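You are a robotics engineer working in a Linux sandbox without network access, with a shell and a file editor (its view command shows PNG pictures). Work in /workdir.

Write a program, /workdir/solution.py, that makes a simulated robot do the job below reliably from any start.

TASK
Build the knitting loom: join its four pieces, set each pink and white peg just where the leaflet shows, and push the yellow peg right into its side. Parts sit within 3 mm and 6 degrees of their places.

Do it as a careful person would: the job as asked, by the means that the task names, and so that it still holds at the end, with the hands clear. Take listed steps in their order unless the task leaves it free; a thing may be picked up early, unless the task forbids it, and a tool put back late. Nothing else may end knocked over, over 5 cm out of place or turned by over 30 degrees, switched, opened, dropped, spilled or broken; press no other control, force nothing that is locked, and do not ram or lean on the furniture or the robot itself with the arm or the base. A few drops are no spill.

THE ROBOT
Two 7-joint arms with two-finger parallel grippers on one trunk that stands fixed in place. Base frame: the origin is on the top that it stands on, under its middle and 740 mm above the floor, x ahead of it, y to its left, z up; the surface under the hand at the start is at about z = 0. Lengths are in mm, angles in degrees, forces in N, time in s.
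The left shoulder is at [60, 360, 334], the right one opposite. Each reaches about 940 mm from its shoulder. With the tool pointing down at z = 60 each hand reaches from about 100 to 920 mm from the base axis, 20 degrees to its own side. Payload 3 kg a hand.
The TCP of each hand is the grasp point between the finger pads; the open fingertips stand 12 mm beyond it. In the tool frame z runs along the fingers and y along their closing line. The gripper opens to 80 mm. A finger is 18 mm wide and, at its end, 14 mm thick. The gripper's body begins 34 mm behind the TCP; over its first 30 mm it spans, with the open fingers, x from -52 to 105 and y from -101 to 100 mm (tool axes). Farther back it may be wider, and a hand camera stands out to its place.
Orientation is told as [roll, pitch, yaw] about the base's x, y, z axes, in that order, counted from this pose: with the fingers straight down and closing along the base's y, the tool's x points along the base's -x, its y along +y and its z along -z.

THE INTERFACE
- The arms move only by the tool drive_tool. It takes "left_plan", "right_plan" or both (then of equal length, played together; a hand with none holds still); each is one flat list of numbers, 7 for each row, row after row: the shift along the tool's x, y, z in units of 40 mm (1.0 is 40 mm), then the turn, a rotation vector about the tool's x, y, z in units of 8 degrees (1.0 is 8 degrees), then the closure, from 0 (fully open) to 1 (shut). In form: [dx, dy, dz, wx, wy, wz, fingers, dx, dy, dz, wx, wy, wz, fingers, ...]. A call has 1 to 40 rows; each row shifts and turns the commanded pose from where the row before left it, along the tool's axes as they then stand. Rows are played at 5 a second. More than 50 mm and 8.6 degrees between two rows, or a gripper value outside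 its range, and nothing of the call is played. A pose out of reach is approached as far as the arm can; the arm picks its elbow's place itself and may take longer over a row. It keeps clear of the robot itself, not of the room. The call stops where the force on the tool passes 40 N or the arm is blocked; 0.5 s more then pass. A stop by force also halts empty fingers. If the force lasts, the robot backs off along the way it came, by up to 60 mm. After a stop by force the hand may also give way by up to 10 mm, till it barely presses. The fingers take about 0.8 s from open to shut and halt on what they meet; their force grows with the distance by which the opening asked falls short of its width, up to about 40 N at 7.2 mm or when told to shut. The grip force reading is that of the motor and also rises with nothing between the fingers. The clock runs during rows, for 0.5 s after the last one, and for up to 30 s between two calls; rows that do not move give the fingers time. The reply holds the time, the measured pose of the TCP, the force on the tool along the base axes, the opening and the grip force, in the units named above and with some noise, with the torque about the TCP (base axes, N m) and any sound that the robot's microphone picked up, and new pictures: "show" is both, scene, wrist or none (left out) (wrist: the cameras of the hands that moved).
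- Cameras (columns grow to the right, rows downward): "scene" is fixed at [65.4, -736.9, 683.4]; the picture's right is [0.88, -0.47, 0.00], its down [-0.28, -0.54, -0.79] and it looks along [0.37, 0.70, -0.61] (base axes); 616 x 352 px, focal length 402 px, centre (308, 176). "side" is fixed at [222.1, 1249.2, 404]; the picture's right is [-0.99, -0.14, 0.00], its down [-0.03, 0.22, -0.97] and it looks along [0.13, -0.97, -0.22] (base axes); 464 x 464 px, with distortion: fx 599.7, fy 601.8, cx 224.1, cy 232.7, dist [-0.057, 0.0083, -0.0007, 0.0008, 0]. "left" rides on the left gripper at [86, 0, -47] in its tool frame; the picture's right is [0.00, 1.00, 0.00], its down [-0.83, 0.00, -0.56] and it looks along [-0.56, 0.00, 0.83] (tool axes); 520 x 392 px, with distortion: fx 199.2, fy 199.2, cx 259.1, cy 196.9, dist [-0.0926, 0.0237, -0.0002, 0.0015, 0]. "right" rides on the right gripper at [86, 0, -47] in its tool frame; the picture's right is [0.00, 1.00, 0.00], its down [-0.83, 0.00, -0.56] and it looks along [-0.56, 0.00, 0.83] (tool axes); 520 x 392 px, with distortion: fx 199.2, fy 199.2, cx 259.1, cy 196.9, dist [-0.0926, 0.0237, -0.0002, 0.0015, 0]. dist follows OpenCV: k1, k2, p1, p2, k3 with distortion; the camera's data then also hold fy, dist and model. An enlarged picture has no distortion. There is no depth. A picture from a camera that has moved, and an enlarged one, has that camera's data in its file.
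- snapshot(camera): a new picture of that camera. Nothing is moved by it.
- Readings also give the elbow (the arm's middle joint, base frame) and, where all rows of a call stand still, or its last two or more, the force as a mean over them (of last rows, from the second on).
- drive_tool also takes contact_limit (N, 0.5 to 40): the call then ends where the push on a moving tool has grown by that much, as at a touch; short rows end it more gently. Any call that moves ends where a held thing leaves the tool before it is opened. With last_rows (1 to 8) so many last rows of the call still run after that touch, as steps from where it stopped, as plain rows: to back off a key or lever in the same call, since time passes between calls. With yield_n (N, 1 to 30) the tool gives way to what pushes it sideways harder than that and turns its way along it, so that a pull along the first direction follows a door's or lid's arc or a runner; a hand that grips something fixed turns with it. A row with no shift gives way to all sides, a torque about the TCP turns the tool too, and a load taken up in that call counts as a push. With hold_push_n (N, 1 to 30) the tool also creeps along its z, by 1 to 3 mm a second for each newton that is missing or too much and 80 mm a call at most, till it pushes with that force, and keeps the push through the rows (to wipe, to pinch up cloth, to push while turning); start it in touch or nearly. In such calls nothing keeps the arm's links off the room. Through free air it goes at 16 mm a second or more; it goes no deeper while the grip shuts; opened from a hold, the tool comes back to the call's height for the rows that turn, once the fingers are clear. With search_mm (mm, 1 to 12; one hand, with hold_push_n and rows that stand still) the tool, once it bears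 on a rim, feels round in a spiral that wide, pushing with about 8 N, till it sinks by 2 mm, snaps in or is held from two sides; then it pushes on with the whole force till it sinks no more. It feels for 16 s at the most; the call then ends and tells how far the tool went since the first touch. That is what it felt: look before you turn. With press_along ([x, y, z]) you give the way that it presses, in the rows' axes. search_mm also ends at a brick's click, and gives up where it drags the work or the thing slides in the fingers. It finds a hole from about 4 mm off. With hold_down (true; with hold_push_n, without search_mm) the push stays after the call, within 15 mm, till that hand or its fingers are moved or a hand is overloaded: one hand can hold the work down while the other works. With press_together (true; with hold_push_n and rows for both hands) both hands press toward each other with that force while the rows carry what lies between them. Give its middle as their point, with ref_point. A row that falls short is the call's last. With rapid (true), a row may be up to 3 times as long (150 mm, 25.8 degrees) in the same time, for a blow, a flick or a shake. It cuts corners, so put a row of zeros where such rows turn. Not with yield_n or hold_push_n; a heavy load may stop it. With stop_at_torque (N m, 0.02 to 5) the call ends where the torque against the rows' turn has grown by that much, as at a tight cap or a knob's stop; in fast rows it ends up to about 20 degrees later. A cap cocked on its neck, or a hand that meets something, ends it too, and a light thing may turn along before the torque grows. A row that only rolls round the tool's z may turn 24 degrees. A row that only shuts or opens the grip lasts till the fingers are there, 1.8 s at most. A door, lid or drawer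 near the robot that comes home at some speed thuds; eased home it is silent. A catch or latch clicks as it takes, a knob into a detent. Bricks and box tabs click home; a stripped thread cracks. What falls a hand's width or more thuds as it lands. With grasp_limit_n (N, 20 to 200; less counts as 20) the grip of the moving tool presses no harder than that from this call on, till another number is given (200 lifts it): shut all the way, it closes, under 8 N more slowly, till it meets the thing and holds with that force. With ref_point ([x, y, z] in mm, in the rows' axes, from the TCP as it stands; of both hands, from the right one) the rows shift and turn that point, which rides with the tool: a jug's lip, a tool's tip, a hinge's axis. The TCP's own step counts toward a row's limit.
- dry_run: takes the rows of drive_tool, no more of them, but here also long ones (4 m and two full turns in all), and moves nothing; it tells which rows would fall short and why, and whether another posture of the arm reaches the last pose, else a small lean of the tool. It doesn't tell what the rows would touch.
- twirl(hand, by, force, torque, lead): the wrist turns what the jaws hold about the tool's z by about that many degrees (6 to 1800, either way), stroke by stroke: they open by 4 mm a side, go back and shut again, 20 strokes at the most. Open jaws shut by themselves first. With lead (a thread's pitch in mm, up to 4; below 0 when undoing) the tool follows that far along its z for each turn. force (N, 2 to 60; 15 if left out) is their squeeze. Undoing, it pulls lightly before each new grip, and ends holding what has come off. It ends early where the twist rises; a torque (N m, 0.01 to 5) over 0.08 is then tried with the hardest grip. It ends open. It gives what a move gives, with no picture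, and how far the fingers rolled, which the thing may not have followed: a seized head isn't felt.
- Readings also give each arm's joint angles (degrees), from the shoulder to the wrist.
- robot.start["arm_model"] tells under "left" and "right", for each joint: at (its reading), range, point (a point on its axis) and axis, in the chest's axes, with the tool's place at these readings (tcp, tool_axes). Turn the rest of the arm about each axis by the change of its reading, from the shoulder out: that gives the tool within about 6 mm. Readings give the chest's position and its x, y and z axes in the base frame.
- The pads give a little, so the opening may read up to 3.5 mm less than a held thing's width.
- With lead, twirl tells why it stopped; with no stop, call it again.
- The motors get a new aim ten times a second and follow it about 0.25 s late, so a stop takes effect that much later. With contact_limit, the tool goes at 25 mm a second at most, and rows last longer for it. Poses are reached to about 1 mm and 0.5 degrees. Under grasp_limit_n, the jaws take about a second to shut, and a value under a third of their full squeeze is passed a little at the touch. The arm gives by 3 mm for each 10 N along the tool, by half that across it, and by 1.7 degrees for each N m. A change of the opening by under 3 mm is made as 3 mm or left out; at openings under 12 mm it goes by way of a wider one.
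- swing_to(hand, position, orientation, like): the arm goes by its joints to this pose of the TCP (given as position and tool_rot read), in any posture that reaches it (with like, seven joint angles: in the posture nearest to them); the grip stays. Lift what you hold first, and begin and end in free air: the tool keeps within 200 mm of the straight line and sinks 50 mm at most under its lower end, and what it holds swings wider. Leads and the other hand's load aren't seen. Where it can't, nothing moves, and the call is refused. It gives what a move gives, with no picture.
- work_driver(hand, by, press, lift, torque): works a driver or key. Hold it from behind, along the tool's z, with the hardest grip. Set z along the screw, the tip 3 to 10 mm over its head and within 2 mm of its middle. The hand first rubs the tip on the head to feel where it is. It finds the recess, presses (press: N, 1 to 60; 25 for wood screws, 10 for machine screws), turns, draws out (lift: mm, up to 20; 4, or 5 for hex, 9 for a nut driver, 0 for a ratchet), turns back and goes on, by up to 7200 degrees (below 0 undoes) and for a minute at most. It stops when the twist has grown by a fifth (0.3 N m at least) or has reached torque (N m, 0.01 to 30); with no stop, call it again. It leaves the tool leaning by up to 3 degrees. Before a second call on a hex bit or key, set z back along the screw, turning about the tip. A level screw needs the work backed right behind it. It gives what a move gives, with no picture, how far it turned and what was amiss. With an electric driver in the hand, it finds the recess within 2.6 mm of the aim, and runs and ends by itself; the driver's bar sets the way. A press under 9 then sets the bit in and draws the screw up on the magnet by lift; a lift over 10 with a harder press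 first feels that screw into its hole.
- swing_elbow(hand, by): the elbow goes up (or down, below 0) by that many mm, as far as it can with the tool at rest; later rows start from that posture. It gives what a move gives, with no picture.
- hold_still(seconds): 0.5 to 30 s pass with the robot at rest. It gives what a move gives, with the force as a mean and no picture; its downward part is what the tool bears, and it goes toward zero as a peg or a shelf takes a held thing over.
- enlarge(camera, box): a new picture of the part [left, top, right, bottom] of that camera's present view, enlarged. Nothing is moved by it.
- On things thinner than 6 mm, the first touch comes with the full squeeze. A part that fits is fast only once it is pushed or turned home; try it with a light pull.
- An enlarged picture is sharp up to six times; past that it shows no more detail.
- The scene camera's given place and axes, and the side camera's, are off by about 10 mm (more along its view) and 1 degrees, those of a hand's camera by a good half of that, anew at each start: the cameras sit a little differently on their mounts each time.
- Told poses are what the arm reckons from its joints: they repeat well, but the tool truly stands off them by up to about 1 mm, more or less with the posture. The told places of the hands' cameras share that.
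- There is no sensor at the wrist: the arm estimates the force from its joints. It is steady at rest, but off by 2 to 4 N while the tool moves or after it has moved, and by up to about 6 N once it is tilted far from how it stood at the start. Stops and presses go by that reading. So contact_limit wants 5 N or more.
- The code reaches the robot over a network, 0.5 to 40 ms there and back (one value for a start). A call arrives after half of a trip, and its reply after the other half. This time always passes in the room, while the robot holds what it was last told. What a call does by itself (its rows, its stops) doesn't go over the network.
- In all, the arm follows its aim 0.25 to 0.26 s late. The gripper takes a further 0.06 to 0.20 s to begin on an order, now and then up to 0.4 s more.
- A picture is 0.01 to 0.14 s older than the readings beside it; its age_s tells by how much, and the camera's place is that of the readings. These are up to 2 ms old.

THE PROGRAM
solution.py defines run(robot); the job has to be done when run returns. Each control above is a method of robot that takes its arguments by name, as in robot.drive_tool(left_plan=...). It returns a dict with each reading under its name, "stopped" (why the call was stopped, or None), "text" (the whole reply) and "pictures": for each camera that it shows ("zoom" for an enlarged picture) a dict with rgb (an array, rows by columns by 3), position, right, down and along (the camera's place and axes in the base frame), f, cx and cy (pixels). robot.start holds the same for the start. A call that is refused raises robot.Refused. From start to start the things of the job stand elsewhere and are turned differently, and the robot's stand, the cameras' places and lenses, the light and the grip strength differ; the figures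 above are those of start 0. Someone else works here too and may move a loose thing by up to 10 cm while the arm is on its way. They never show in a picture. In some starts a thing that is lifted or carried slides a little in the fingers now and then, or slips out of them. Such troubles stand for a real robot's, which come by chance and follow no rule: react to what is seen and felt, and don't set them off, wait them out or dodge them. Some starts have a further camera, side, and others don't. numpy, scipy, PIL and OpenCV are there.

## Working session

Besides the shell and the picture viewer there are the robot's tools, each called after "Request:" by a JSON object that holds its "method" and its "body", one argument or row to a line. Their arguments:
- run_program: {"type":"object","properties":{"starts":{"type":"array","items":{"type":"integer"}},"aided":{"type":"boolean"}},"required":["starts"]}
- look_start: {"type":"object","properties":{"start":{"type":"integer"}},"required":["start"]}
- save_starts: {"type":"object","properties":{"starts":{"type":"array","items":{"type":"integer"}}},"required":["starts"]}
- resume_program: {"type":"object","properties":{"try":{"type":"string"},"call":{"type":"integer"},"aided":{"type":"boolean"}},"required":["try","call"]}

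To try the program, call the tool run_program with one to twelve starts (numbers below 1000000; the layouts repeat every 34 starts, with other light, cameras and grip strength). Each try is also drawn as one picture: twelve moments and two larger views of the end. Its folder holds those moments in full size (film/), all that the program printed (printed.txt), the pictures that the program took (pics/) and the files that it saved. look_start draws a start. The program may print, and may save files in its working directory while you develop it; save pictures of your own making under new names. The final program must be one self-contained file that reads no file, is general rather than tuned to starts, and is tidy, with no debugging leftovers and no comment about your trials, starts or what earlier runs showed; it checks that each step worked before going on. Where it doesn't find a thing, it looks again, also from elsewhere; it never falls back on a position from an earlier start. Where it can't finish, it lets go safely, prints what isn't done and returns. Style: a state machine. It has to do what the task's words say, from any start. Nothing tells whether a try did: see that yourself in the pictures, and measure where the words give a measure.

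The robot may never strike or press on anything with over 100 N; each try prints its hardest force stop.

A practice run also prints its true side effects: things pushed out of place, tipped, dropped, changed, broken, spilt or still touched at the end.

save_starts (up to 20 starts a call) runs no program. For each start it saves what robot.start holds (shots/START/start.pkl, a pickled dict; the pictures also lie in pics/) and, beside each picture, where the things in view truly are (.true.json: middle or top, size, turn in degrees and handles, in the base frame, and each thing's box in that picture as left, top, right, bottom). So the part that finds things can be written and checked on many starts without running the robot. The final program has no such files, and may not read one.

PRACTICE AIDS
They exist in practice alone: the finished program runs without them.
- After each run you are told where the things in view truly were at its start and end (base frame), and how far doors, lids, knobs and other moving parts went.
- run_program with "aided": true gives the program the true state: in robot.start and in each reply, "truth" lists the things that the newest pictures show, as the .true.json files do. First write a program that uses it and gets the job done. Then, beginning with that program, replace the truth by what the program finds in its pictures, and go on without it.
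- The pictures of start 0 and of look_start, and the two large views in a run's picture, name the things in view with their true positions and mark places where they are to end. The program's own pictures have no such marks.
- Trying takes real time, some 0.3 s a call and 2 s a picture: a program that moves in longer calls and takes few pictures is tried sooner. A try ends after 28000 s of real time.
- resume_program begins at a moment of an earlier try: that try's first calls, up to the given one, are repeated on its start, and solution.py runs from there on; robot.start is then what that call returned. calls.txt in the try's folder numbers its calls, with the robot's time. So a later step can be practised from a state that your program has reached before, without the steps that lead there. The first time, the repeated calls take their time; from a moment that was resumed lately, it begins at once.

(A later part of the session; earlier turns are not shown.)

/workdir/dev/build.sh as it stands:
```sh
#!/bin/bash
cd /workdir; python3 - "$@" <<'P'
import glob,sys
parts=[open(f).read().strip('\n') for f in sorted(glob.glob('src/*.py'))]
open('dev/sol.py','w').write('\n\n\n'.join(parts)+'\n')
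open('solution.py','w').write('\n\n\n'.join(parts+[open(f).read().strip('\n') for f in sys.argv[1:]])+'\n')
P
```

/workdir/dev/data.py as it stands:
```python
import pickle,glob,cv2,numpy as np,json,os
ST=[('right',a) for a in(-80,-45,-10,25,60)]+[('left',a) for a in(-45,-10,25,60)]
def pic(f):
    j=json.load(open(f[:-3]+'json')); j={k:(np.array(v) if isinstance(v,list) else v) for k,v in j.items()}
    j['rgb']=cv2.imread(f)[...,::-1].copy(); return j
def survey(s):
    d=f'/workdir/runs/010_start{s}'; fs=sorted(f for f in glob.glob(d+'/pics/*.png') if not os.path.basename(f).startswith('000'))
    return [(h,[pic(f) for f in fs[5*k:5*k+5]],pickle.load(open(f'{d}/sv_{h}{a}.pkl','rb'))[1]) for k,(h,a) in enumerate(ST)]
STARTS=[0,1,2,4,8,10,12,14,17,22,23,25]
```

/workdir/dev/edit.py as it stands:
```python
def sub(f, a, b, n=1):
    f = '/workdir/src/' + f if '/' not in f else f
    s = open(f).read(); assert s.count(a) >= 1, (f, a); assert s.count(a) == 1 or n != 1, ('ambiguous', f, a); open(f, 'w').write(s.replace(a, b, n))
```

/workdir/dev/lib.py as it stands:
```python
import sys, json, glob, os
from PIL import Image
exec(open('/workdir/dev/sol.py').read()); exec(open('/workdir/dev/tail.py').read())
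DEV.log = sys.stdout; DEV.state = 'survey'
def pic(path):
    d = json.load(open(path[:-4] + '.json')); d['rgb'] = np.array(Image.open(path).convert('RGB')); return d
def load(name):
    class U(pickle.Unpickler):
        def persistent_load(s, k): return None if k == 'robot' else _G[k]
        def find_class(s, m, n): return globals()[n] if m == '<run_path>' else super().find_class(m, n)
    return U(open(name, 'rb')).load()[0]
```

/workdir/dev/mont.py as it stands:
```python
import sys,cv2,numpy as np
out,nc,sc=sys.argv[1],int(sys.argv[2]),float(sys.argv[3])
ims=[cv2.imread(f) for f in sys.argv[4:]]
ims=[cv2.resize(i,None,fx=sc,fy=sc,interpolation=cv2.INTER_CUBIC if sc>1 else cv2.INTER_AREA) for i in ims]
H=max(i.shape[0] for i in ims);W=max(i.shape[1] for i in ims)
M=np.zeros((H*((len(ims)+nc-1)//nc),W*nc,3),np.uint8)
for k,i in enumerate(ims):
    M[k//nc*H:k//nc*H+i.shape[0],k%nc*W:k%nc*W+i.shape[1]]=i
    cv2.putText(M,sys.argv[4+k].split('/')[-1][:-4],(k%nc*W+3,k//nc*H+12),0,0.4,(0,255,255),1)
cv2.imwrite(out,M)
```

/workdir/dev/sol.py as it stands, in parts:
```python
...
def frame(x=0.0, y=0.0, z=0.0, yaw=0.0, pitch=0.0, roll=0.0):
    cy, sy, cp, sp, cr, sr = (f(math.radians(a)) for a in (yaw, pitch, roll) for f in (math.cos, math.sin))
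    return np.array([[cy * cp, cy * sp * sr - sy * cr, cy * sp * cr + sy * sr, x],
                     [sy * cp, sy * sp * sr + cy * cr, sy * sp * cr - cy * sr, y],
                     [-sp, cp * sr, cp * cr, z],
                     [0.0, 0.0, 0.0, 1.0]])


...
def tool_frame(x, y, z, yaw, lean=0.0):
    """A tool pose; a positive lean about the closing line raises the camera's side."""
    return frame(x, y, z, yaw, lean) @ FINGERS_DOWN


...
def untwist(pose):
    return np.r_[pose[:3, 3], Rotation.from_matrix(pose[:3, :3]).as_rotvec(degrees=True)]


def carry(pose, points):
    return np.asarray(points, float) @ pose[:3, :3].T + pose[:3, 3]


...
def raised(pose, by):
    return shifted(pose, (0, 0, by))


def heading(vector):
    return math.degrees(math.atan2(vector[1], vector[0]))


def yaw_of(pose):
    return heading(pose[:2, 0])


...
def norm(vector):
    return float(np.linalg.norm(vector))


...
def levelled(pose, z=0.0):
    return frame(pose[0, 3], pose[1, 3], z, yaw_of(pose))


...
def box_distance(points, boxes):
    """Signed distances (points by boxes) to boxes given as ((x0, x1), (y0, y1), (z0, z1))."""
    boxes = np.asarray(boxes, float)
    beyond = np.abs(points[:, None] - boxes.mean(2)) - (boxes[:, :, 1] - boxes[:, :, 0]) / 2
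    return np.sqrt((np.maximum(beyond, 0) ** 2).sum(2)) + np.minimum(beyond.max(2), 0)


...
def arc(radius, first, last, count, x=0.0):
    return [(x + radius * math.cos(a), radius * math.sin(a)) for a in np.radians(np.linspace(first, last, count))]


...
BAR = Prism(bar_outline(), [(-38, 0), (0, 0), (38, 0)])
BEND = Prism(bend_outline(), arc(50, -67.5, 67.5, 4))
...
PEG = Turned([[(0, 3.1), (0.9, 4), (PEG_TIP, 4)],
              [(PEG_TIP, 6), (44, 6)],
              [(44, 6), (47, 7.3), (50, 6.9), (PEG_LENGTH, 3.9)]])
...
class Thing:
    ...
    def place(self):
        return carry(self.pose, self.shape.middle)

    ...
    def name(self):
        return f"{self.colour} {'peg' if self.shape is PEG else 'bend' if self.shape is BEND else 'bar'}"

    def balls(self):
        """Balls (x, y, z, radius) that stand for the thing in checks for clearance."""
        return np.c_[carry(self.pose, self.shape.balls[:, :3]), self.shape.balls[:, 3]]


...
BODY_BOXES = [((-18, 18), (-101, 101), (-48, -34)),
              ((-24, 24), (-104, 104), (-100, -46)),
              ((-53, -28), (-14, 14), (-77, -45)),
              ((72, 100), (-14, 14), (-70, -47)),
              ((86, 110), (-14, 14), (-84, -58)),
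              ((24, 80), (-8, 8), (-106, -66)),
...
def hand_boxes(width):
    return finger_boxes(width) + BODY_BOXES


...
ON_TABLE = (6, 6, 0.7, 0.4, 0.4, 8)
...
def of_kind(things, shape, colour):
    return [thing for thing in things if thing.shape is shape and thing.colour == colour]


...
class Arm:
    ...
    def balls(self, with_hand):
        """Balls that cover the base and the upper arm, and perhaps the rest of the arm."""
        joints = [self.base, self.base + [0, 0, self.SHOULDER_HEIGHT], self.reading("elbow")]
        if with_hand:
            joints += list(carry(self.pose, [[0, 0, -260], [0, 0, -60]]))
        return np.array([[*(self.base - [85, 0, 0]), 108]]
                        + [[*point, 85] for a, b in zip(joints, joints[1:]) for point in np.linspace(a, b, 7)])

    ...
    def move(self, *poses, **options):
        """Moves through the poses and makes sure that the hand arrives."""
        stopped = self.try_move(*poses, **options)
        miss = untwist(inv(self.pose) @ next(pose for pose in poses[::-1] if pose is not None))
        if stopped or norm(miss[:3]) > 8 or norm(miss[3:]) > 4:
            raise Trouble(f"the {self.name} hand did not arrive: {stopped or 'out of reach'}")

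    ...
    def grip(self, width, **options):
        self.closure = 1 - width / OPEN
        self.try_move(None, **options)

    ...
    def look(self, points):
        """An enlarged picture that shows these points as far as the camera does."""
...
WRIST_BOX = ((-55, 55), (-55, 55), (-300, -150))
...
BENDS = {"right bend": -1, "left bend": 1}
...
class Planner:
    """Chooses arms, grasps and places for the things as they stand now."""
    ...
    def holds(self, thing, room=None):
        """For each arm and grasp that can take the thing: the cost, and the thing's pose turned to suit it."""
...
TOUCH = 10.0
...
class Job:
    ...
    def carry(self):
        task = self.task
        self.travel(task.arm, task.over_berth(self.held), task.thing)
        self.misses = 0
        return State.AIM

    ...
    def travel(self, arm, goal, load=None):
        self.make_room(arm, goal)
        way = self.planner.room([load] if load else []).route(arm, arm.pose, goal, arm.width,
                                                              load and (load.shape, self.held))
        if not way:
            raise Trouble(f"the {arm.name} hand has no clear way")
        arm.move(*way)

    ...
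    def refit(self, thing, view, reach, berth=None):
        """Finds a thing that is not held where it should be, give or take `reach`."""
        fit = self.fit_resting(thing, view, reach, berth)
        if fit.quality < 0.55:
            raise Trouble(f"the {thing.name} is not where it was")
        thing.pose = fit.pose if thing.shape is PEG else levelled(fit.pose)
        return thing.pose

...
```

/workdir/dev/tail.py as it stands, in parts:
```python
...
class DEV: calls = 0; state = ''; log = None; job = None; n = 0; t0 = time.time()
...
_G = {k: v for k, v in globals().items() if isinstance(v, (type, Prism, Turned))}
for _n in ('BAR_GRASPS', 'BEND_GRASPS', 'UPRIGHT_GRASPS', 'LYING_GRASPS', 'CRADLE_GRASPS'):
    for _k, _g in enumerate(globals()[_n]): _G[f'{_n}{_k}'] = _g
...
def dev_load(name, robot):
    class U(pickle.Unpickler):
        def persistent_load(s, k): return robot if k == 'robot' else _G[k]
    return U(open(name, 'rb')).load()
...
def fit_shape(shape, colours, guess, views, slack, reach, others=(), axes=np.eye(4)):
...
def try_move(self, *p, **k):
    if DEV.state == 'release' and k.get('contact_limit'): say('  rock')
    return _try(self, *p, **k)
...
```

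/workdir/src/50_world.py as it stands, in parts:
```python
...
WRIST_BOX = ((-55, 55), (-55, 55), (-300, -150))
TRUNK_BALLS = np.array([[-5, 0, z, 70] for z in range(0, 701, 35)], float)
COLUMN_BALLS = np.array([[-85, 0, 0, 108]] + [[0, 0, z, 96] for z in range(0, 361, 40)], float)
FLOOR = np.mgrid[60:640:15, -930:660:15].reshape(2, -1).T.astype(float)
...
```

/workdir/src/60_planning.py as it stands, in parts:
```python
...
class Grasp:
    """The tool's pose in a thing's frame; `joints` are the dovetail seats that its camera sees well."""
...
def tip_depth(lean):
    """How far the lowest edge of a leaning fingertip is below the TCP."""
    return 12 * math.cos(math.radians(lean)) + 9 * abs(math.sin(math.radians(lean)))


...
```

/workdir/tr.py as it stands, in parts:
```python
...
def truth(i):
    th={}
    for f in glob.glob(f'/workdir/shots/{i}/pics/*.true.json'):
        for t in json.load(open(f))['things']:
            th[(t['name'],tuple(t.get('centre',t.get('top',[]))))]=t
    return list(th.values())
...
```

```bash
cd /workdir && cat tr.py; cat dev/t_planner.py; ls shots | tr '\n' ' '; python3 - <<'E'
from tr import *
for t in truth(9): print(t)
E
```

```text
import json,glob,pickle,numpy as np
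def truth(i):
    th={}
    for f in glob.glob(f'/workdir/shots/{i}/pics/*.true.json'):
        for t in json.load(open(f))['things']:
            th[(t['name'],tuple(t.get('centre',t.get('top',[]))))]=t
    return list(th.values())
if __name__=='__main__':
  for i in range(34):
    d=pickle.load(open(f'shots/{i}/start.pkl','rb'))
    T=truth(i)
    pg=[t for t in T if t['name']=='loom peg']
    print(i,d['left_position'],d['right_position'],d['chest position'],list(d['pictures']),'pegs',len(pg),'lying',sum(t['tilt']>40 for t in pg),'rack',sum(t['centre'][2]>30 for t in pg))
    print('    ',[(t['name'][-4:],[int(x) for x in t['centre']],int(t['yaw']),t['tilt']) for t in T if t['name']!='loom peg'])
from dbg import *
from t_clut import world_map
from data import STARTS
import time,sys
class Fake:
    def __init__(s,i): s.start=pickle.load(open(f'/workdir/shots/{i}/start.pkl','rb'))
def world(s):
    rig=Rig(Fake(s)); E,S=pickle.load(open(f'/workdir/dev/cal{s}.pkl','rb'))
    things=[Thing(SH[k],c,ortho(p)) for c,k,p in S]; things.append(cradle_under(things[-1]))
    return rig,things,pickle.load(open(f'/workdir/dev/clut{s}.pkl','rb'))
def lean(p): return round(math.degrees(math.asin(np.clip((p@FINGERS_DOWN)[2,0],-1,1))))
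def desc(t): return f"{t.thing.name}->{t.berth.seat or 'spot'} {t.arm.name[0]} c{t.cost:.1f} lean {-lean(t.pick)}/{-lean(t.berth.pose@t.grasp.pose)}"
if __name__=='__main__':
  ims=[]
  for s in [int(a) for a in sys.argv[1:]] or STARTS:
    rig,things,cl=world(s); P=Planner(rig.arms,cl,things)
    t=time.time(); site=P.choose_site(); print(s,'site',site[:2,3],round(yaw_of(site)),round(time.time()-t,1))
    model=Loom.finished(site)
    im,px=world_map(things,cl); cv2.putText(im,str(s),(5,20),0,.7,(0,255,255),2)
    for p in model.pieces: cv2.polylines(im,[px(carry(p.pose,np.c_[p.shape.outline,0*p.shape.outline[:,0]]))],True,(255,100,255) if p.colour=='purple' else (0,255,0))
    ims.append(im)
  sheet(ims,3)
0 1 10 11 12 13 14 15 16 17 18 19 2 20 21 22 23 24 25 26 27 28 29 3 30 31 32 33 4 5 6 7 8 9 {'name': 'knitting loom bar', 'centre': [213.0, -254.0, 11.0], 'size': [134.0, 30.0, 22.0], 'yaw': 132.0, 'tilt': 0, 'foot_top_z': [0.0, 22.0]}
{'name': 'knitting loom bar', 'centre': [219.0, -402.0, 11.0], 'size': [134.0, 30.0, 22.0], 'yaw': -57.0, 'tilt': 0, 'foot_top_z': [0.0, 22.0]}
{'name': 'knitting loom bend', 'centre': [361.0, -271.0, 11.0], 'size': [65.0, 130.0, 22.0], 'yaw': -101.0, 'tilt': 0, 'foot_top_z': [0.0, 22.0], 'box': [118, -1, 151, 19]}
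{'name': 'knitting loom bend', 'centre': [415.0, -514.0, 11.0], 'size': [65.0, 130.0, 22.0], 'yaw': -90.0, 'tilt': 0, 'foot_top_z': [0.0, 22.0], 'box': [-7, 28, 25, 59]}
{'name': 'loom peg', 'centre': [66.0, -184.0, 26.0], 'size': [15.0, 15.0, 52.0], 'yaw': 152.0, 'tilt': 0, 'foot_top_z': [0.0, 53.0]}
{'name': 'loom peg', 'centre': [281.0, -78.0, 36.0], 'size': [15.0, 15.0, 52.0], 'yaw': -113.0, 'tilt': 0, 'foot_top_z': [10.0, 63.0]}
{'name': 'loom peg', 'centre': [338.0, -55.0, 36.0], 'size': [15.0, 15.0, 52.0], 'yaw': -113.0, 'tilt': 0, 'foot_top_z': [10.0, 63.0]}
{'name': 'loom peg', 'centre': [321.0, -95.0, 36.0], 'size': [15.0, 15.0, 52.0], 'yaw': -113.0, 'tilt': 0, 'foot_top_z': [10.0, 63.0]}
{'name': 'loom peg', 'centre': [379.0, -72.0, 36.0], 'size': [15.0, 15.0, 52.0], 'yaw': -113.0, 'tilt': 0, 'foot_top_z': [10.0, 63.0]}
{'name': 'loom peg', 'centre': [361.0, -113.0, 36.0], 'size': [15.0, 15.0, 52.0], 'yaw': -113.0, 'tilt': 0, 'foot_top_z': [10.0, 63.0]}
{'name': 'loom peg', 'centre': [419.0, -90.0, 36.0], 'size': [15.0, 15.0, 52.0], 'yaw': -113.0, 'tilt': 0, 'foot_top_z': [10.0, 63.0], 'box': [251, -3, 261, 6]}
{'name': 'loom peg', 'centre': [246.0, -723.0, 36.0], 'size': [15.0, 15.0, 52.0], 'yaw': -92.0, 'tilt': 0, 'foot_top_z': [10.0, 63.0]}
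{'name': 'loom peg', 'centre': [107.0, -685.0, 26.0], 'size': [15.0, 15.0, 52.0], 'yaw': 58.0, 'tilt': 0, 'foot_top_z': [0.0, 53.0]}
{'name': 'loom peg', 'centre': [237.0, -640.0, 26.0], 'size': [15.0, 15.0, 52.0], 'yaw': -63.0, 'tilt': 0, 'foot_top_z': [0.0, 53.0]}
{'name': 'loom peg', 'centre': [288.0, -769.0, 36.0], 'size': [15.0, 15.0, 52.0], 'yaw': -92.0, 'tilt': 0, 'foot_top_z': [10.0, 63.0]}
{'name': 'loom peg', 'centre': [334.0, -726.0, 36.0], 'size': [15.0, 15.0, 52.0], 'yaw': -92.0, 'tilt': 0, 'foot_top_z': [10.0, 63.0]}
```

```bash
cd /workdir && cat > dev/z2.py <<'E'
exec(open('/workdir/dev/lib.py').read())
sys.path.insert(0,'/workdir'); from tr import truth
job = load('/workdir/runs/030_start9/st0057_choose.pkl')
cl = job.clutter; cl.balls = cl.balls[:1]*0+[900,0,0,1]
for i in range(34):
    things=[]
    for t in truth(i):
        x,y,z=t['centre']
        if 'bar' in t['name']: things.append(Thing(BAR,'purple',frame(x,y,0,t['yaw'])))
        elif 'bend' in t['name']: things.append(Thing(BEND,'teal',frame(x,y,0,t['yaw'])@frame(*-BEND.middle[:2])))
        elif t['name']=='loom peg' and t['tilt']<40: things.append(Thing(PEG,'pink',frame(x,y,z-26)))
    pl=Planner(job.rig.arms,cl,things); out=[]
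    for t in things:
        if norm(t.place[:2]-[60,-360])<290 or t.place[0]<150 and t.place[1]>-360:
            h=pl.holds(t); c=min([c for c,_ in h.values()],default=99)
            out.append(f"{t.name.split()[1]} {t.place[:2].round()} r{norm(t.place[:2]-[60,-360]):.0f} n{len(h)} c{c:.1f}{' !!!' if c>4 else ''}")
    print(i,'; '.join(out))
E
python3 dev/z2.py
```

```text
0 bar [ 207. -142.] r263 n32 c0.1; peg [ 228. -239.] r207 n7 c0.0; peg [ 250. -349.] r190 n7 c0.1
1 bar [140. 122.] r489 n15 c0.1; peg [ 258. -253.] r225 n7 c0.1; peg [ 166. -240.] r160 n5 c0.3; peg [ 302. -251.] r265 n9 c0.2; peg [ 303. -295.] r252 n6 c0.0
2 bend [141. -31.] r339 n63 c0.2; bend [ 102. -533.] r178 n6 c4.8 !!!
3 bar [ 209. -313.] r156 n0 c99.0 !!!; bend [  98. -144.] r219 n12 c0.7; peg [ 248. -459.] r212 n2 c3.0
4 bar [ 187. -614.] r284 n12 c1.2; bend [ 345. -335.] r286 n62 c0.0; peg [ 114. -220.] r150 n3 c2.0
5 bar [ 205. -181.] r230 n16 c0.1; peg [146. 243.] r609 n3 c2.3; peg [ 216. -366.] r156 n4 c1.6; peg [ 281. -490.] r256 n4 c2.7; peg [ 331. -420.] r278 n7 c1.8
6 bar [ 214. -267.] r180 n4 c2.8; peg [ 211. -453.] r177 n1 c4.6 !!!; peg [ 238. -585.] r287 n4 c1.2; peg [ 284. -335.] r225 n7 c0.0; peg [ 313. -452.] r269 n6 c1.7
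7 bar [ 261. -302.] r209 n25 c0.2; bar [ 246. -138.] r290 n42 c0.2; bend [ 311. -413.] r257 n14 c2.6; peg [ 187. -381.] r129 n0 c99.0 !!!; peg [ 194. -552.] r234 n2 c2.5
8 bar [ 203. -288.] r160 n1 c3.1; bend [ 123. -582.] r231 n9 c3.4; peg [159. -91.] r287 n7 c0.1; peg [ 200. -107.] r289 n8 c0.4
9 bar [ 213. -254.] r186 n0 c99.0 !!!; bar [ 219. -402.] r164 n1 c6.1 !!!; peg [  66. -184.] r176 n3 c0.0
10 bar [ 215. -573.] r263 n7 c2.6; bar [ 244. -369.] r184 n0 c99.0 !!!; bend [ 101. -570.] r214 n5 c4.2 !!!; peg [ 150. -200.] r184 n6 c0.1; peg [ 243. -216.] r233 n7 c0.1; peg [ 287. -216.] r269 n9 c0.1
11 bend [ 197. -258.] r171 n21 c0.1; peg [ 126. -509.] r163 n1 c5.0 !!!
12 bar [ 305. -325.] r247 n33 c0.2; bar [ 287. -504.] r269 n8 c4.6 !!!; bend [ 111. -560.] r206 n6 c3.8; peg [ 156. -220.] r170 n6 c0.0
13 peg [ 144. -147.] r229 n7 c0.0; peg [  77. -184.] r177 n2 c0.0; peg [ 226. -152.] r266 n9 c0.0; peg [ 304. -314.] r248 n9 c0.0
14 bar [ 117. -179.] r190 n11 c0.0; bar [ 239. -461.] r206 n0 c99.0 !!!
15 peg [ 170. -182.] r209 n7 c0.0; peg [ 206. -254.] r180 n6 c0.0; peg [ 313. -308.] r258 n8 c0.0; peg [ 313. -352.] r253 n6 c0.0; peg [ 318. -261.] r276 n9 c0.0
16 bar [ 304. -456.] r262 n10 c2.1; bend [ 203. -250.] r180 n24 c0.1; bend [ 152. -483.] r154 n2 c6.1 !!!; peg [127.  27.] r393 n10 c0.4; peg [ 216. -574.] r265 n4 c1.9
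17 bar [149. 201.] r568 n12 c0.8; peg [ 191. -233.] r182 n6 c0.0; peg [ 276. -235.] r250 n9 c0.0; peg [ 308. -391.] r250 n8 c1.5
18 bar [ 296. -262.] r256 n8 c0.2; bend [ 174. -126.] r260 n41 c0.1; bend [ 303. -485.] r273 n27 c2.0; peg [ 273. -175.] r282 n9 c0.0; peg [ 196. -462.] r170 n1 c5.1 !!!; peg [ 167. -573.] r238 n2 c2.5
19 peg [ 153. -222.] r166 n6 c0.0
20 bar [ 249. -455.] r212 n4 c4.3 !!!; bend [ 177. -169.] r224 n48 c0.6; peg [ 121. -601.] r249 n4 c2.6
21 bar [ 278. -436.] r231 n8 c2.6; bend [ 229. -266.] r193 n35 c0.0; bend [ 134. -540.] r195 n9 c4.6 !!!; peg [149. -34.] r338 n10 c0.1; peg [ 206. -133.] r270 n8 c0.1
22 bar [125.  -3.] r363 n0 c99.0 !!!; bend [ 75. 182.] r542 n20 c2.9; peg [ 101. -213.] r153 n3 c2.0; peg [ 263. -258.] r227 n7 c0.0; peg [ 161. -232.] r163 n5 c0.2; peg [ 179. -142.] r248 n9 c0.0
23 bend [  87. -513.] r155 n1 c6.6 !!!; bend [ 317. -348.] r257 n69 c0.3; peg [ 181. -130.] r260 n9 c0.0; peg [ 121. -224.] r149 n1 c4.0; peg [ 173. -190.] r204 n5 c0.2; peg [ 164. -233.] r164 n2 c0.9; peg [ 216. -199.] r224 n5 c0.1; peg [ 259. -208.] r250 n9 c0.1; peg [ 191. -556.] r236 n2 c2.5
24 peg [  97. -161.] r202 n6 c0.0; peg [ 187. -203.] r202 n7 c0.0; peg [ 286. -260.] r247 n7 c0.0
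25 bar [ 304. -353.] r244 n13 c0.1
26 bar [ 315. -383.] r256 n10 c2.9; bend [ 177. -550.] r223 n14 c3.2; peg [ 225. -275.] r186 n4 c0.1; peg [ 258. -222.] r241 n7 c0.2; peg [ 267. -265.] r228 n5 c0.2; peg [ 300. -212.] r282 n7 c0.2; peg [ 310. -255.] r271 n9 c0.2
27 bar [ 267. -272.] r225 n30 c0.2; bend [ 208. -164.] r246 n53 c0.5; bend [ 315. -430.] r264 n24 c2.3; peg [ 153. -633.] r288 n4 c1.2
28 peg [ 302. -335.] r243 n7 c0.0; peg [ 148. -254.] r138 n2 c5.9 !!!; peg [ 212. -304.] r162 n5 c0.3; peg [ 333. -389.] r275 n6 c1.3
29 bar [ 307. -403.] r251 n6 c2.7; bar [ 219. -300.] r170 n3 c2.3; bend [ 233. -142.] r278 n75 c0.2; peg [ 162. -455.] r139 n0 c99.0 !!!
30 bend [ 221. -146.] r268 n75 c0.0; bend [ 283. -412.] r229 n29 c1.2; peg [143. 133.] r500 n6 c0.0
31 bar [ 309. -220.] r286 n35 c0.1; peg [ 172. -164.] r226 n7 c0.0; peg [ 234. -435.] r189 n2 c4.5 !!!; peg [ 208. -285.] r166 n6 c0.1; peg [ 168. -237.] r164 n5 c0.1
32 bend [134. 102.] r468 n47 c0.3; bend [ 317. -242.] r283 n45 c0.0; peg [ 216. -332.] r158 n4 c0.6; peg [ 281. -465.] r245 n3 c2.6; peg [ 313. -358.] r253 n6 c0.4; peg [ 313. -402.] r256 n7 c1.7
33 bend [ 106. -148.] r217 n37 c0.3; peg [ 279. -281.] r233 n6 c0.1; peg [ 225. -385.] r167 n5 c1.4; peg [ 323. -280.] r275 n7 c0.1; peg [ 202. -429.] r158 n1 c5.9 !!!
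```

```bash
cd /workdir && cat dev/y5.py | head -50; for r in 009_start23 027_start4 028_start4; do echo == $r; head -c 2500 runs/$r/printed.txt; done; python3 - <<'E'
import pickle,numpy as np
d=pickle.load(open('/workdir/shots/9/start.pkl','rb'))
for k,v in d['arm_model']['right'].items(): print(k,np.round(v,2).tolist())
print(d['chest position'])
E
```

```text
def run(robot):
    DEV.log = open('log.txt', 'w'); DEV.state='x'
    job, DEV.calls, state = dev_load('/workdir/runs/021_start4/st0053_choose.pkl', robot); job.rig.readings.update(robot.start)
    R, L = job.rig.arms
    rng = np.random.default_rng(1); out = []
    for arm in (L, R):
        arm.perch(-45); arm.other.perch(-45); arm.other.perch(-100)
        print(arm.other.reading('joint angles'), arm.other.reading('position'))
        arm.perch(10)
        n = 0
        while n < 260:
            kind = n % 4
            centre = (arm.other if kind < 2 else arm).base if kind < 3 else np.zeros(3)
            side = (arm.other if kind < 2 else arm).side
            r = rng.uniform(120, 230) if kind < 2 else rng.uniform(120, 260) if kind == 2 else rng.uniform(90, 220)
            th = -side * rng.uniform(15, 100) if kind < 2 else rng.uniform(-100, 100)
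            p = carry(frame(*centre, th), [r, 0, rng.choice([15, 34, 44])])
            if p[0] < 50: continue
            pose = tool_frame(*p, rng.uniform(-180, 180), rng.choice([0, 0, 15, -15, 30, 42]))
            if min(arm.spare_reach(pose), arm.spare_reach(raised(pose, 72))) < 5: continue
            a, b = arm.stance(arm.pose), arm.stance(raised(pose, 72))
            mid = np.r_[b[0], 400, 250, b[3:]]
            poses = [arm.pose_at(s) for s in [*np.linspace(a, mid, 9)[1:], *np.linspace(mid, b, 5)[1:]]] + [pose]
            rows = arm.rows(poses, math.inf, math.inf)
            t = robot.dry_run(**{arm.name + '_plan': [float(v) for r_ in rows for v in r_]})['text']
            out.append((arm.name, kind, pose, t)); n += 1
    pickle.dump(out, open('probe.pkl', 'wb'))
    print(Counter((o[1], o[3].split('(')[-1].split(':')[-1].split(';')[0][:50]) for o in out))
== 009_start23
== 027_start4
1 [ 45. 378. 391.  -0.  25.  -0.] [327. 628. 391.]
2 [ 34. 395. 368.  -2.  23.  -0.] [387. 582. 368.]
3 [ 23. 412. 344.  -3.  21.  -0.] [438. 524. 344.]
4 [ 13. 429. 321.  -5.  19.  -0.] [479. 454. 321.]
5 [  2. 446. 298.  -7.  17.  -0.] [506. 374. 298.]
6 [ -9. 463. 274.  -9.  15.   0.] [517. 287. 274.]
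7 [-20. 480. 251. -10.  12.   0.] [512. 197. 251.]
8 [-31. 497. 228. -12.  10.   0.] [488. 107. 228.]
9 [-41. 514. 204. -14.   8.   0.] [445.  20. 204.]
10 [-52. 531. 181. -16.   6.   0.] [385. -60. 181.]
11 [-63. 548. 157. -17.   4.   0.] [ 308. -129.  157.]
12 [-74. 565. 134. -19.   2.   0.] [ 217. -183.  134.]
13 [-85. 582. 111. -21.   0.   0.] [ 114. -220.  111.]
14 [-85. 582. 111. -21.   0.   0.] [ 114. -220.  111.]
15 [-85. 582.  39. -21.   0.   0.] [ 114. -220.   39.]
[ 327.6 -626.7  391.6] [  56.9 -356.1  661. ] [ 54.9 358.  661.1]
left hand would fall short: row 13, 14, 15 (row 13: the arm would meet the other arm; short by 70.0 mm and 8.0 degrees; no clear posture reaches the last pose from here; it does with the tool turned by [-13.0, -7.0, 0.0] degrees about the base axes)
left hand would fall short: row 15 (row 15: the arm would meet the robot's body; short by 70.0 mm and 0.0 degrees; no clear posture reaches the last pose from here; it does with the tool turned by [-13.0, -7.0, 0.0] degrees about the base axes)
None [ 177.7 -195.9  124.6] [209.9 196.  573. ] [ 31.9  31.7  46.9 120.5 -34.8  43.7   4.1]
== 028_start4
[-95.4 -15.6  -4.2 124.3  -0.6  96.1   1. ] [  -5.5 -732.   391. ]
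[-96.5 -15.5  -3.3 124.2  -0.4  96.3   0.6] [ -6.1 731.7 390.7]
Counter({(2, 'every row is in reach'): 123, (3, 'every row is in reach'): 80, (1, " the arm would meet the robot's body"): 59, (0, " the arm would meet the robot's body"): 58, (3, " the arm would meet the robot's body"): 47, (0, 'every row is in reach'): 46, (1, 'every row is in reach'): 35, (1, ' the arm would meet the other arm'): 34, (0, ' the arm would meet the other arm'): 26, (2, " the arm would meet the robot's body"): 7, (3, ' the arm would meet the other arm'): 3, (1, '1 is at the shoulder)'): 2})
at [-16.1, -27.94, 0.38, 143.76, 0.18, 64.19, -15.87]
range [[-164.0, 164.0], [-99.0, 99.0], [-164.0, 164.0], [6.0, 174.0], [-164.0, 164.0], [-33.0, 179.0], [-209.0, 119.0]]
point [[60.0, -360.0, 0.0], [60.0, -360.0, 0.0], [-82.3, -318.9, 279.2], [-12.1, -338.6, 317.9], [355.1, -442.6, 224.9], [355.1, -442.6, 224.9], [439.7, -466.6, 117.8]]
axis [[0.0, 0.0, 1.0], [0.28, 0.96, 0.0], [-0.45, 0.13, 0.88], [0.27, 0.96, -0.0], [0.87, -0.25, -0.44], [0.27, 0.96, -0.0], [-0.0, -0.0, -1.0]]Traceback (most recent call last):
  File "<stdin>", line 3, in <module>
    return _wrapfunc(a, 'round', decimals=decimals, out=out)
    return _wrapit(obj, method, *args, **kwds)
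    result = getattr(arr, method)(*args, **kwds)
numpy._core._exceptions._UFuncOutputCastingError: Cannot cast ufunc 'multiply' output from dtype('float64') to dtype('bool') with casting rule 'same_kind'
```

```bash
cd /workdir && cat > dev/z3.py <<'E'
exec(open('/workdir/dev/lib.py').read())
import re
out=pickle.load(open('/workdir/runs/028_start4/probe.pkl','rb'))
B={'right':np.array([60,-360,0.]),'left':np.array([60,360,0.])}
rows=[]
for name,kind,pose,t in out:
    c = B['right' if name=='left' else 'left'] if kind<2 else B[name] if kind==2 else np.zeros(3)
    zs=np.arange(0,340,5.); pts=c+np.outer(zs,[0,0,1])
    boxes=hand_boxes(80)+[WRIST_BOX]
    d=box_distance(carry(inv(pose),pts),boxes); k,b=np.unravel_index(d.argmin(),d.shape)
    ok='every' in t
    why='' if ok else re.search(r'\(row (\d+): ([^;]*);',t).groups()
    rows.append((kind if kind>1 else 0,d.min(),zs[k],b,ok,why, heading(pose[:3,3]-c)))
for kind in (0,2,3):
    R=sorted([r for r in rows if r[0]==kind],key=lambda r:r[1])
    oks=[r for r in R if r[4]]; bad=[r for r in R if not r[4]]
    print('kind',kind,len(oks),len(bad))
    print('  nearest ok',[(round(r[1]),int(r[2]),int(r[3]),round(r[6])) for r in oks[:22]])
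    print('  farthest bad',[(round(r[1]),int(r[2]),int(r[3]),round(r[6]),r[5][0],r[5][1][-9:]) for r in bad[-22:]])
print(set(re.sub(r'-?\d+\.?\d*','#',o[3]) [:260].split('(',1)[-1] for o in out if 'every' not in o[3]))
E
python3 dev/z3.py
```

```text
kind 0 81 179
  nearest ok [(90, 135, 12, -46), (94, 115, 12, -67), (97, 85, 7, 20), (98, 65, 7, -66), (99, 80, 7, -24), (99, 105, 7, -80), (100, 120, 7, 52), (101, 145, 12, 53), (101, 165, 12, 57), (101, 90, 7, -27), (102, 80, 7, -57), (102, 65, 7, 28), (102, 50, 6, -70), (104, 145, 12, 67), (105, 120, 7, -80), (106, 125, 7, -89), (106, 80, 7, 66), (106, 115, 12, -43), (107, 70, 8, -55), (108, 95, 7, -21), (108, 65, 7, 39), (109, 95, 7, 41)]
  farthest bad [(96, 95, 7, -78, '13', "ot's body"), (97, 100, 8, 61, '13', "ot's body"), (97, 115, 12, 83, '10', "ot's body"), (98, 105, 10, 25, '13', "ot's body"), (99, 75, 10, 75, '13', "ot's body"), (101, 65, 7, 87, '9', "ot's body"), (102, 165, 13, 33, '12', 'other arm'), (103, 195, 13, 21, '12', 'other arm'), (111, 165, 13, -18, '12', 'other arm'), (111, 70, 8, 79, '10', "ot's body"), (114, 65, 7, 90, '10', "ot's body"), (127, 65, 7, -79, '10', "ot's body"), (128, 160, 10, 91, '8', "ot's body"), (133, 155, 12, 90, '11', "ot's body"), (134, 130, 10, -67, '12', 'shoulder)'), (141, 125, 12, 82, '10', "ot's body"), (151, 195, 13, 85, '10', "ot's body"), (155, 100, 8, 82, '11', "ot's body"), (155, 95, 7, -91, '10', "ot's body"), (156, 120, 10, -84, '11', 'shoulder)'), (162, 90, 8, -81, '11', "ot's body"), (164, 160, 10, -92, '8', "ot's body")]
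kind 2 123 7
  nearest ok [(103, 130, 10, -21), (113, 130, 10, -40), (119, 130, 10, 49), (122, 160, 10, -38), (125, 70, 6, -33), (126, 70, 6, -40), (129, 70, 6, 90), (129, 150, 10, -7), (131, 80, 6, 45), (131, 160, 10, 57), (133, 70, 6, 62), (134, 160, 10, 39), (134, 120, 10, 21), (135, 95, 7, 28), (136, 150, 10, 15), (136, 120, 10, 11), (136, 150, 10, -25), (136, 50, 6, -36), (137, 85, 7, 18), (138, 70, 6, 2), (139, 130, 10, -71), (139, 150, 10, 17)]
  farthest bad [(129, 10, 1, 85, '8', "ot's body"), (153, 160, 10, 93, '9', "ot's body"), (158, 70, 6, 79, '8', "ot's body"), (167, 95, 7, -92, '8', "ot's body"), (170, 130, 10, 85, '10', "ot's body"), (173, 50, 6, -92, '7', "ot's body"), (177, 50, 6, 90, '13', "ot's body")]
kind 3 80 50
  nearest ok [(-31, 265, 13, 23), (-17, 195, 13, 41), (-7, 170, 12, 12), (-6, 315, 13, 42), (3, 165, 12, -26), (10, 200, 13, -5), (11, 320, 13, -44), (16, 245, 13, -38), (25, 310, 13, -28), (29, 150, 10, -18), (31, 120, 12, -39), (38, 320, 13, 1), (39, 165, 12, 5), (40, 75, 7, 11), (40, 150, 10, -39), (41, 90, 7, -39), (42, 95, 10, 39), (43, 95, 7, -60), (46, 80, 7, 24), (49, 290, 13, 2), (49, 195, 13, 7), (51, 310, 13, -28)]
  farthest bad [(17, 165, 13, -43, '11', "ot's body"), (21, 65, 9, -40, '9', "ot's body"), (26, 65, 7, 36, '8', "ot's body"), (26, 290, 13, 53, '13', "ot's body"), (27, 75, 10, -4, '13', "ot's body"), (30, 55, 6, -58, '8', "ot's body"), (33, 295, 13, 46, '11', "ot's body"), (41, 90, 7, -70, '10', "ot's body"), (43, 95, 7, -67, '8', "ot's body"), (48, 165, 13, 42, '11', "ot's body"), (54, 295, 13, 40, '11', "ot's body"), (72, 310, 13, 72, '10', "ot's body"), (79, 60, 7, 40, '8', "ot's body"), (82, 145, 12, 74, '8', "ot's body"), (86, 165, 13, 51, '11', "ot's body"), (88, 130, 10, -54, '11', 'other arm'), (97, 95, 10, -69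, '10', "ot's body"), (105, 95, 7, -67, '8', "ot's body"), (106, 120, 10, -53, '13', "ot's body"), (110, 145, 12, -70, '8', "ot's body"), (147, 120, 10, 76, '11', 'other arm'), (159, 160, 10, -70, '10', 'other arm')]
{'row #: the arm would meet the other arm; short by # mm and # degrees; another posture of the arm reaches the last pose)', 'row #: joint #, # at its end (# is at the shoulder); short by # mm and # degrees; another posture of the arm reaches the last pose)', "row #: the arm would meet the robot's body; short by # mm and # degrees; no clear posture reaches the last pose from here)", "row #: the arm would meet the robot's body; short by # mm and # degrees; no clear posture reaches the last pose from here; it does with the tool turned by [#, #, #] degrees about the base axes)", 'row #: the arm would meet the other arm; short by # mm and # degrees; no clear posture reaches the last pose from here; it does with the tool turned by [#, #, #] degrees about the base axes)', "row #: the arm would meet the robot's body; short by # mm and # degrees; another posture of the arm reaches the last pose)", 'row #: the arm would meet the other arm; short by # mm and # degrees; no clear posture reaches the last pose from here)'}
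```

```bash
cd /workdir && python3 dev/mont.py /tmp/m.png 2 1.5 shots/22/pics/000_scene.png $(ls shots/22/pics/000_side.png shots/0/pics/000_side.png 2>/dev/null | head -1); ls runs/010_start22/pics | head -8; ls runs/010_start22/pics | wc -l
```

```text
000_left.json
000_left.png
000_right.json
000_right.png
000_scene.json
000_scene.png
000_side.json
000_side.png
98
```

View /tmp/m.png

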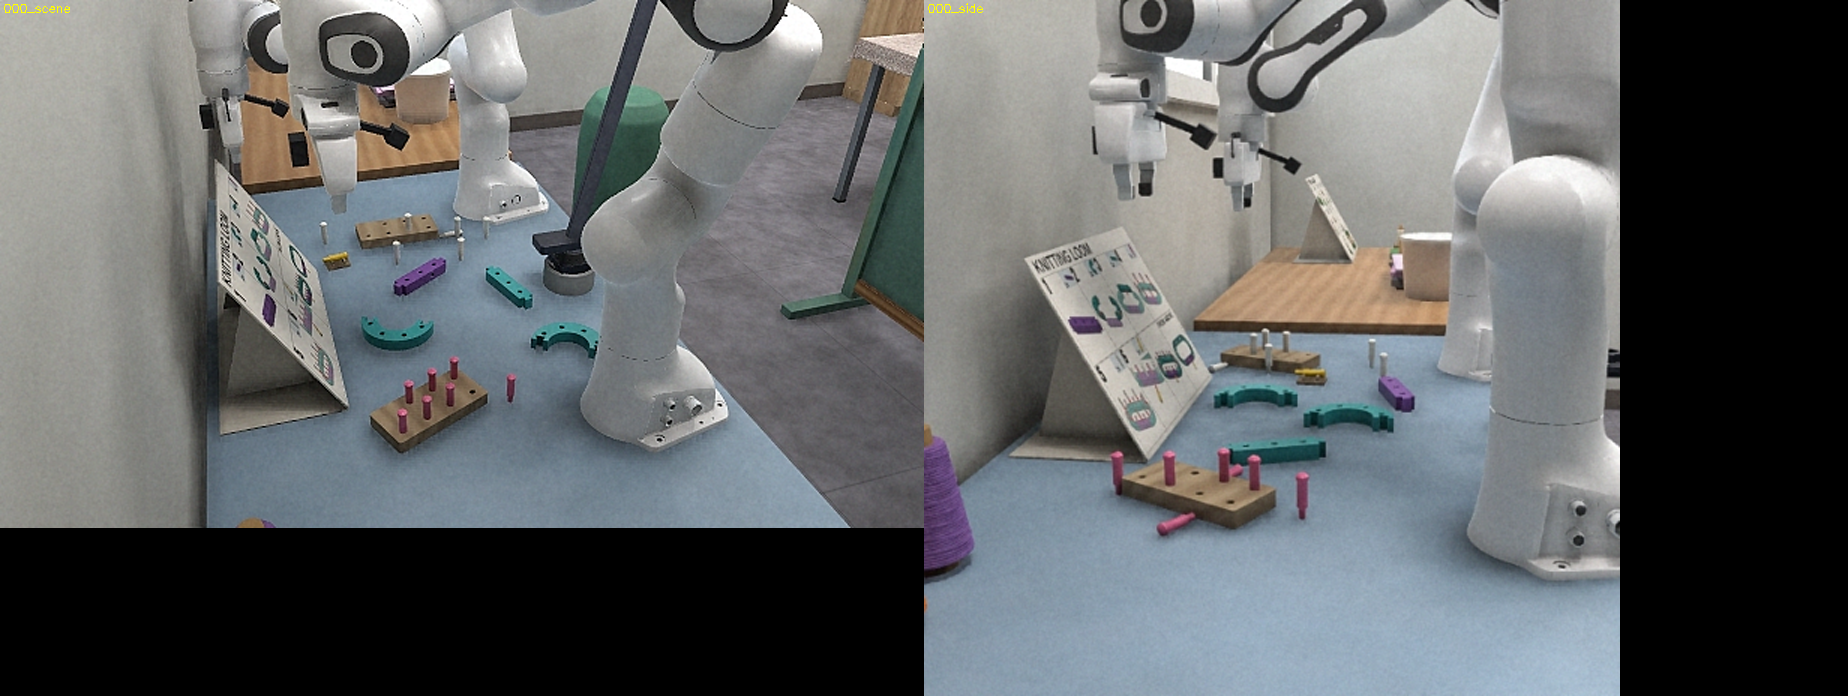

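```bash
cd /workdir && cat > dev/z4.py <<'E'
exec(open('/workdir/dev/lib.py').read())
ims=[]
for s in (22,2,32,4):
    p=pic(f'/workdir/shots/{s}/pics/000_scene.png')
    R=np.array([p['right'],p['down'],p['along']])
    def pr(P):
        q=(np.array(P,float)-p['position'])@R.T; return q[:,:2]/q[:,2:]*p['f']+[p['cx'],p['cy']]
    c=pr([[0,0,110]])[0]; x0,y0=int(max(0,c[0]-70)),int(max(0,c[1]-75)); K=5
    im=cv2.resize(np.ascontiguousarray(p['rgb'][y0:y0+130,x0:x0+120,::-1]),None,fx=K,fy=K,interpolation=cv2.INTER_CUBIC)
    def draw(P,col): cv2.polylines(im,[np.int32((pr(P)-[x0,y0])*K)],False,col,1,cv2.LINE_AA)
    for z in (0,45): draw([(x,y,z) for x,y in arc(42,0,360,30)],(0,0,255))
    draw([(50,-35,85),(50,35,85),(-20,35,85),(-20,-35,85),(50,-35,85)],(0,255,0))
    draw([(0,0,0),(0,0,400)],(255,0,0)); draw([(0,0,85),(-100,0,385)],(0,255,255))
    cv2.imwrite(f'/tmp/p{s}.png',im); print(s,np.round(p['position']))
E
python3 dev/z4.py; python3 dev/mont.py /tmp/m.png 4 0.7 /tmp/p22.png /tmp/p2.png /tmp/p32.png /tmp/p4.png
```

```text
22 [ 549. 1084.  781.]
2 [  144. -1033.   627.]
32 [ 186. -720.  823.]
4 [  549. -1146.   784.]
```

View /tmp/m.png

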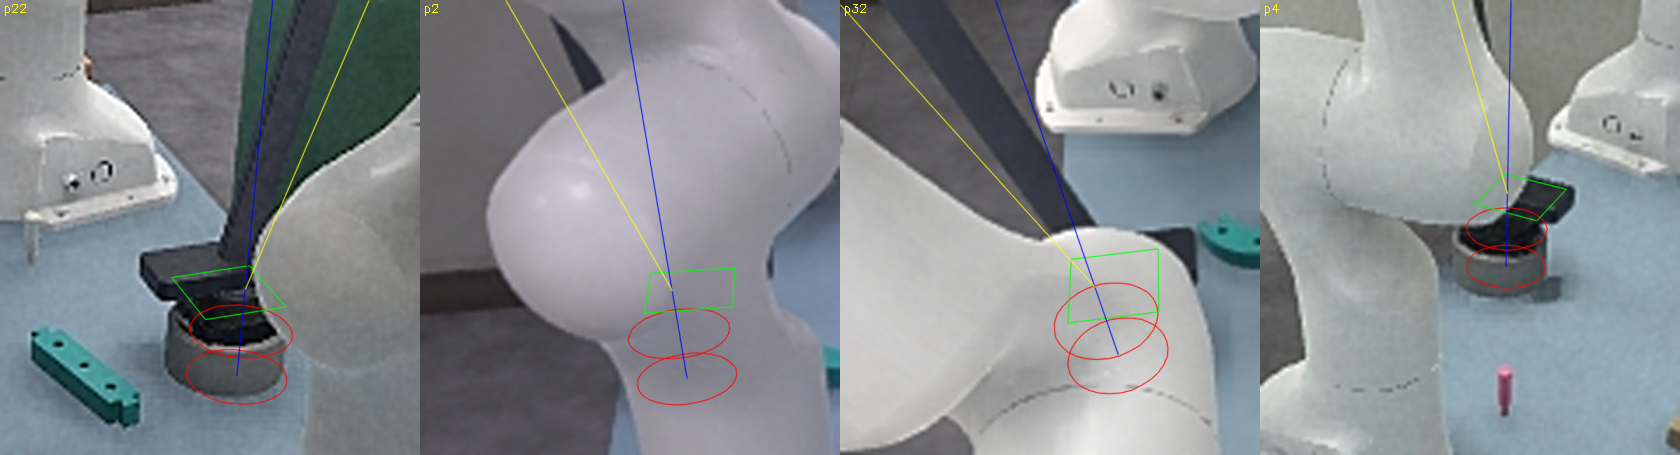

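```bash
cd /workdir
python3 - <<'E'
import sys; sys.path.insert(0,'dev')
from edit import sub
sub('50_world.py', '''TRUNK_BALLS = np.array([[-5, 0, z, 70] for z in range(0, 701, 35)], float)
COLUMN_BALLS = np.array([[-85, 0, 0, 108]] + [[0, 0, z, 96] for z in range(0, 361, 40)], float)''',
'''TRUNK_BALLS = np.array([[0, 0, z, 52] for z in (0, 25, 50)] + [[45, y, 95, 30] for y in (-12, 12)]
                       + [[30 - z / 5, 0, z, 45] for z in range(100, 701, 30)], float)
COLUMN_BALLS = np.array([[-85, 0, 0, 108]] + [[0, 0, z, 98] for z in range(0, 361, 30)], float)''')
s=open('src/60_planning.py').read()
a=s.index('LEANS = '); b=s.index('LYING_GRASPS')
s=s[:a]+'''def roomy(shape, grasps):
    """Those grasps with which the hand's body stays clear of the thing that it holds."""
    return [grasp for grasp in grasps
            if box_distance(carry(inv(grasp.pose), shape.balls[:, :3]), BODY_BOXES).min() > 3]


LEANS = {0: 0.0, 15: 1.2, -15: 2.0, 30: 2.5, -28: 4.0, 40: 4.0, 47: 5.0}
BAR_GRASPS = roomy(BAR, [
    Grasp(tool_frame(x, 0, 2.5 + tip_depth(lean), yaw, lean), 46, cost + abs(x) / 25,
          ("teal bar",) * (lean in (0, 15) and -20 < x * math.cos(math.radians(yaw)) <= 0))
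    for lean, cost in LEANS.items() for x in (0, -19, 19, -47, 47) for yaw in (0, 180)])
BEND_GRASPS = roomy(BEND, [
    Grasp(frame(yaw=side * along) @ tool_frame(49.5, 0, 2.5 + tip_depth(lean), -side * 90, lean), 46,
          cost + abs(along - 30) / 60, (seat,) * (lean in (0, 15) and 15 <= along <= 60))
    for lean, cost in LEANS.items() for seat, side in BENDS.items() for along in range(-75, 76, 15)])
UPRIGHT_GRASPS = [Grasp(tool_frame(0, 0, 34, 0, lean), 24, cost) for lean, cost in {**LEANS, 55: 6.0}.items()]
'''+s[b:]
open('src/60_planning.py','w').write(s)
E
bash dev/build.sh dev/tail.py; sed -i "s#^job = load.*#job = load('/workdir/runs/030_start9/st0057_choose.pkl'); print(len(BAR_GRASPS),len(BEND_GRASPS))#" dev/z2.py; python3 dev/z2.py | tr ';' '\n' | awk '/^[0-9]+ /{n=$1} /!!!/{print n": "$0}'
```

```text
2:  bend [ 102. -533.] r178 n10 c4.6 !!!
3: 3 bar [ 209. -313.] r156 n0 c99.0 !!!
6:  peg [ 211. -453.] r177 n3 c4.1 !!!
7:  peg [ 187. -381.] r129 n3 c8.1 !!!
9: 9 bar [ 213. -254.] r186 n5 c6.5 !!!
9:  bar [ 219. -402.] r164 n5 c5.9 !!!
10:  bar [ 244. -369.] r184 n0 c99.0 !!!
10:  bend [ 101. -570.] r214 n17 c4.1 !!!
11:  peg [ 126. -509.] r163 n3 c5.0 !!!
12:  bar [ 287. -504.] r269 n10 c4.6 !!!
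14:  bar [ 239. -461.] r206 n2 c7.9 !!!
16:  bend [ 152. -483.] r154 n4 c5.5 !!!
18:  peg [ 196. -462.] r170 n3 c5.0 !!!
20: 20 bar [ 249. -455.] r212 n4 c4.3 !!!
21:  bend [ 134. -540.] r195 n9 c4.1 !!!
23: 23 bend [  87. -513.] r155 n4 c6.6 !!!
23:  peg [ 121. -224.] r149 n2 c4.7 !!!
28:  peg [ 148. -254.] r138 n5 c4.1 !!!
29:  peg [ 162. -455.] r139 n2 c6.0 !!!
31:  peg [ 234. -435.] r189 n5 c4.0 !!!
33:  peg [ 202. -429.] r158 n3 c5.2 !!!
```

```bash
cd /workdir && cat > dev/y6.py <<'E'
def run(robot):
    DEV.log = open('log.txt', 'w'); DEV.state='x'
    job, DEV.calls, state = dev_load('/workdir/runs/030_start4/st0053_choose.pkl', robot); job.rig.readings.update(robot.start)
    R, L = job.rig.arms
    bar = of_kind(job.things, BAR, 'teal')[0]; arm = R
    if bar.pose[0,0] < 0: bar.pose = bar.pose @ frame(yaw=180)
    print(bar.place, yaw_of(bar.pose))
    first = True
    for x, lean, skew in [(0,0,20),(0,0,-30),(0,0,40),(47,0,-30),(47,0,30),(-47,30,-30),(-47,30,30),(0,40,-30),(0,-28,30), (0,15,-40)]:
        g = tool_frame(x, 0, 2.5 + tip_depth(lean), 0, lean); gs = tool_frame(x, 0, 2.5 + tip_depth(lean), skew, lean)
        arm.grip(72)
        if first: job.travel(arm, raised(bar.pose @ gs, 72)); first = False
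        else: arm.move(raised(bar.pose @ gs, 72))
        job.refit(bar, arm.look(bar.bounds), 8)
        arm.move(arm.drift @ raised(bar.pose @ gs, 30)); arm.move(arm.drift @ bar.pose @ gs, step=10, contact_limit=TOUCH)
        arm.grip(0); w = arm.width; f = arm.force
        here = arm.pose
        arm.move(raised(here, 20), step=10); w2 = arm.width
        v = arm.look(bar.bounds); cv2.imwrite(f's_{x}_{lean}_{skew}.jpg', v.rgb[..., ::-1])
        arm.try_move(here, step=4, contact_limit=TOUCH)
        arm.grip(72); arm.move(raised(here, 72))
        v = arm.look(np.vstack([bar.bounds, carry(bar.pose @ gs @ inv(g), BAR.bounds)]))
        fits = [fit_shape(BAR, ['teal'], bar.pose @ frame(x, yaw=skew * k) @ frame(-x), [v], ON_TABLE, 8) for k in (0, .25, .5, .75, 1)]
        best = max(fits, key=lambda f: f.quality)
        print(x, lean, skew, 'w', w, w2, f, 'q', round(best.quality, 2), untwist(inv(bar.pose @ frame(x)) @ levelled(best.pose) @ frame(x)))
        bar.pose = levelled(best.pose)
E
bash dev/build.sh dev/tail.py dev/y6.py
```

```text
(no output)
```

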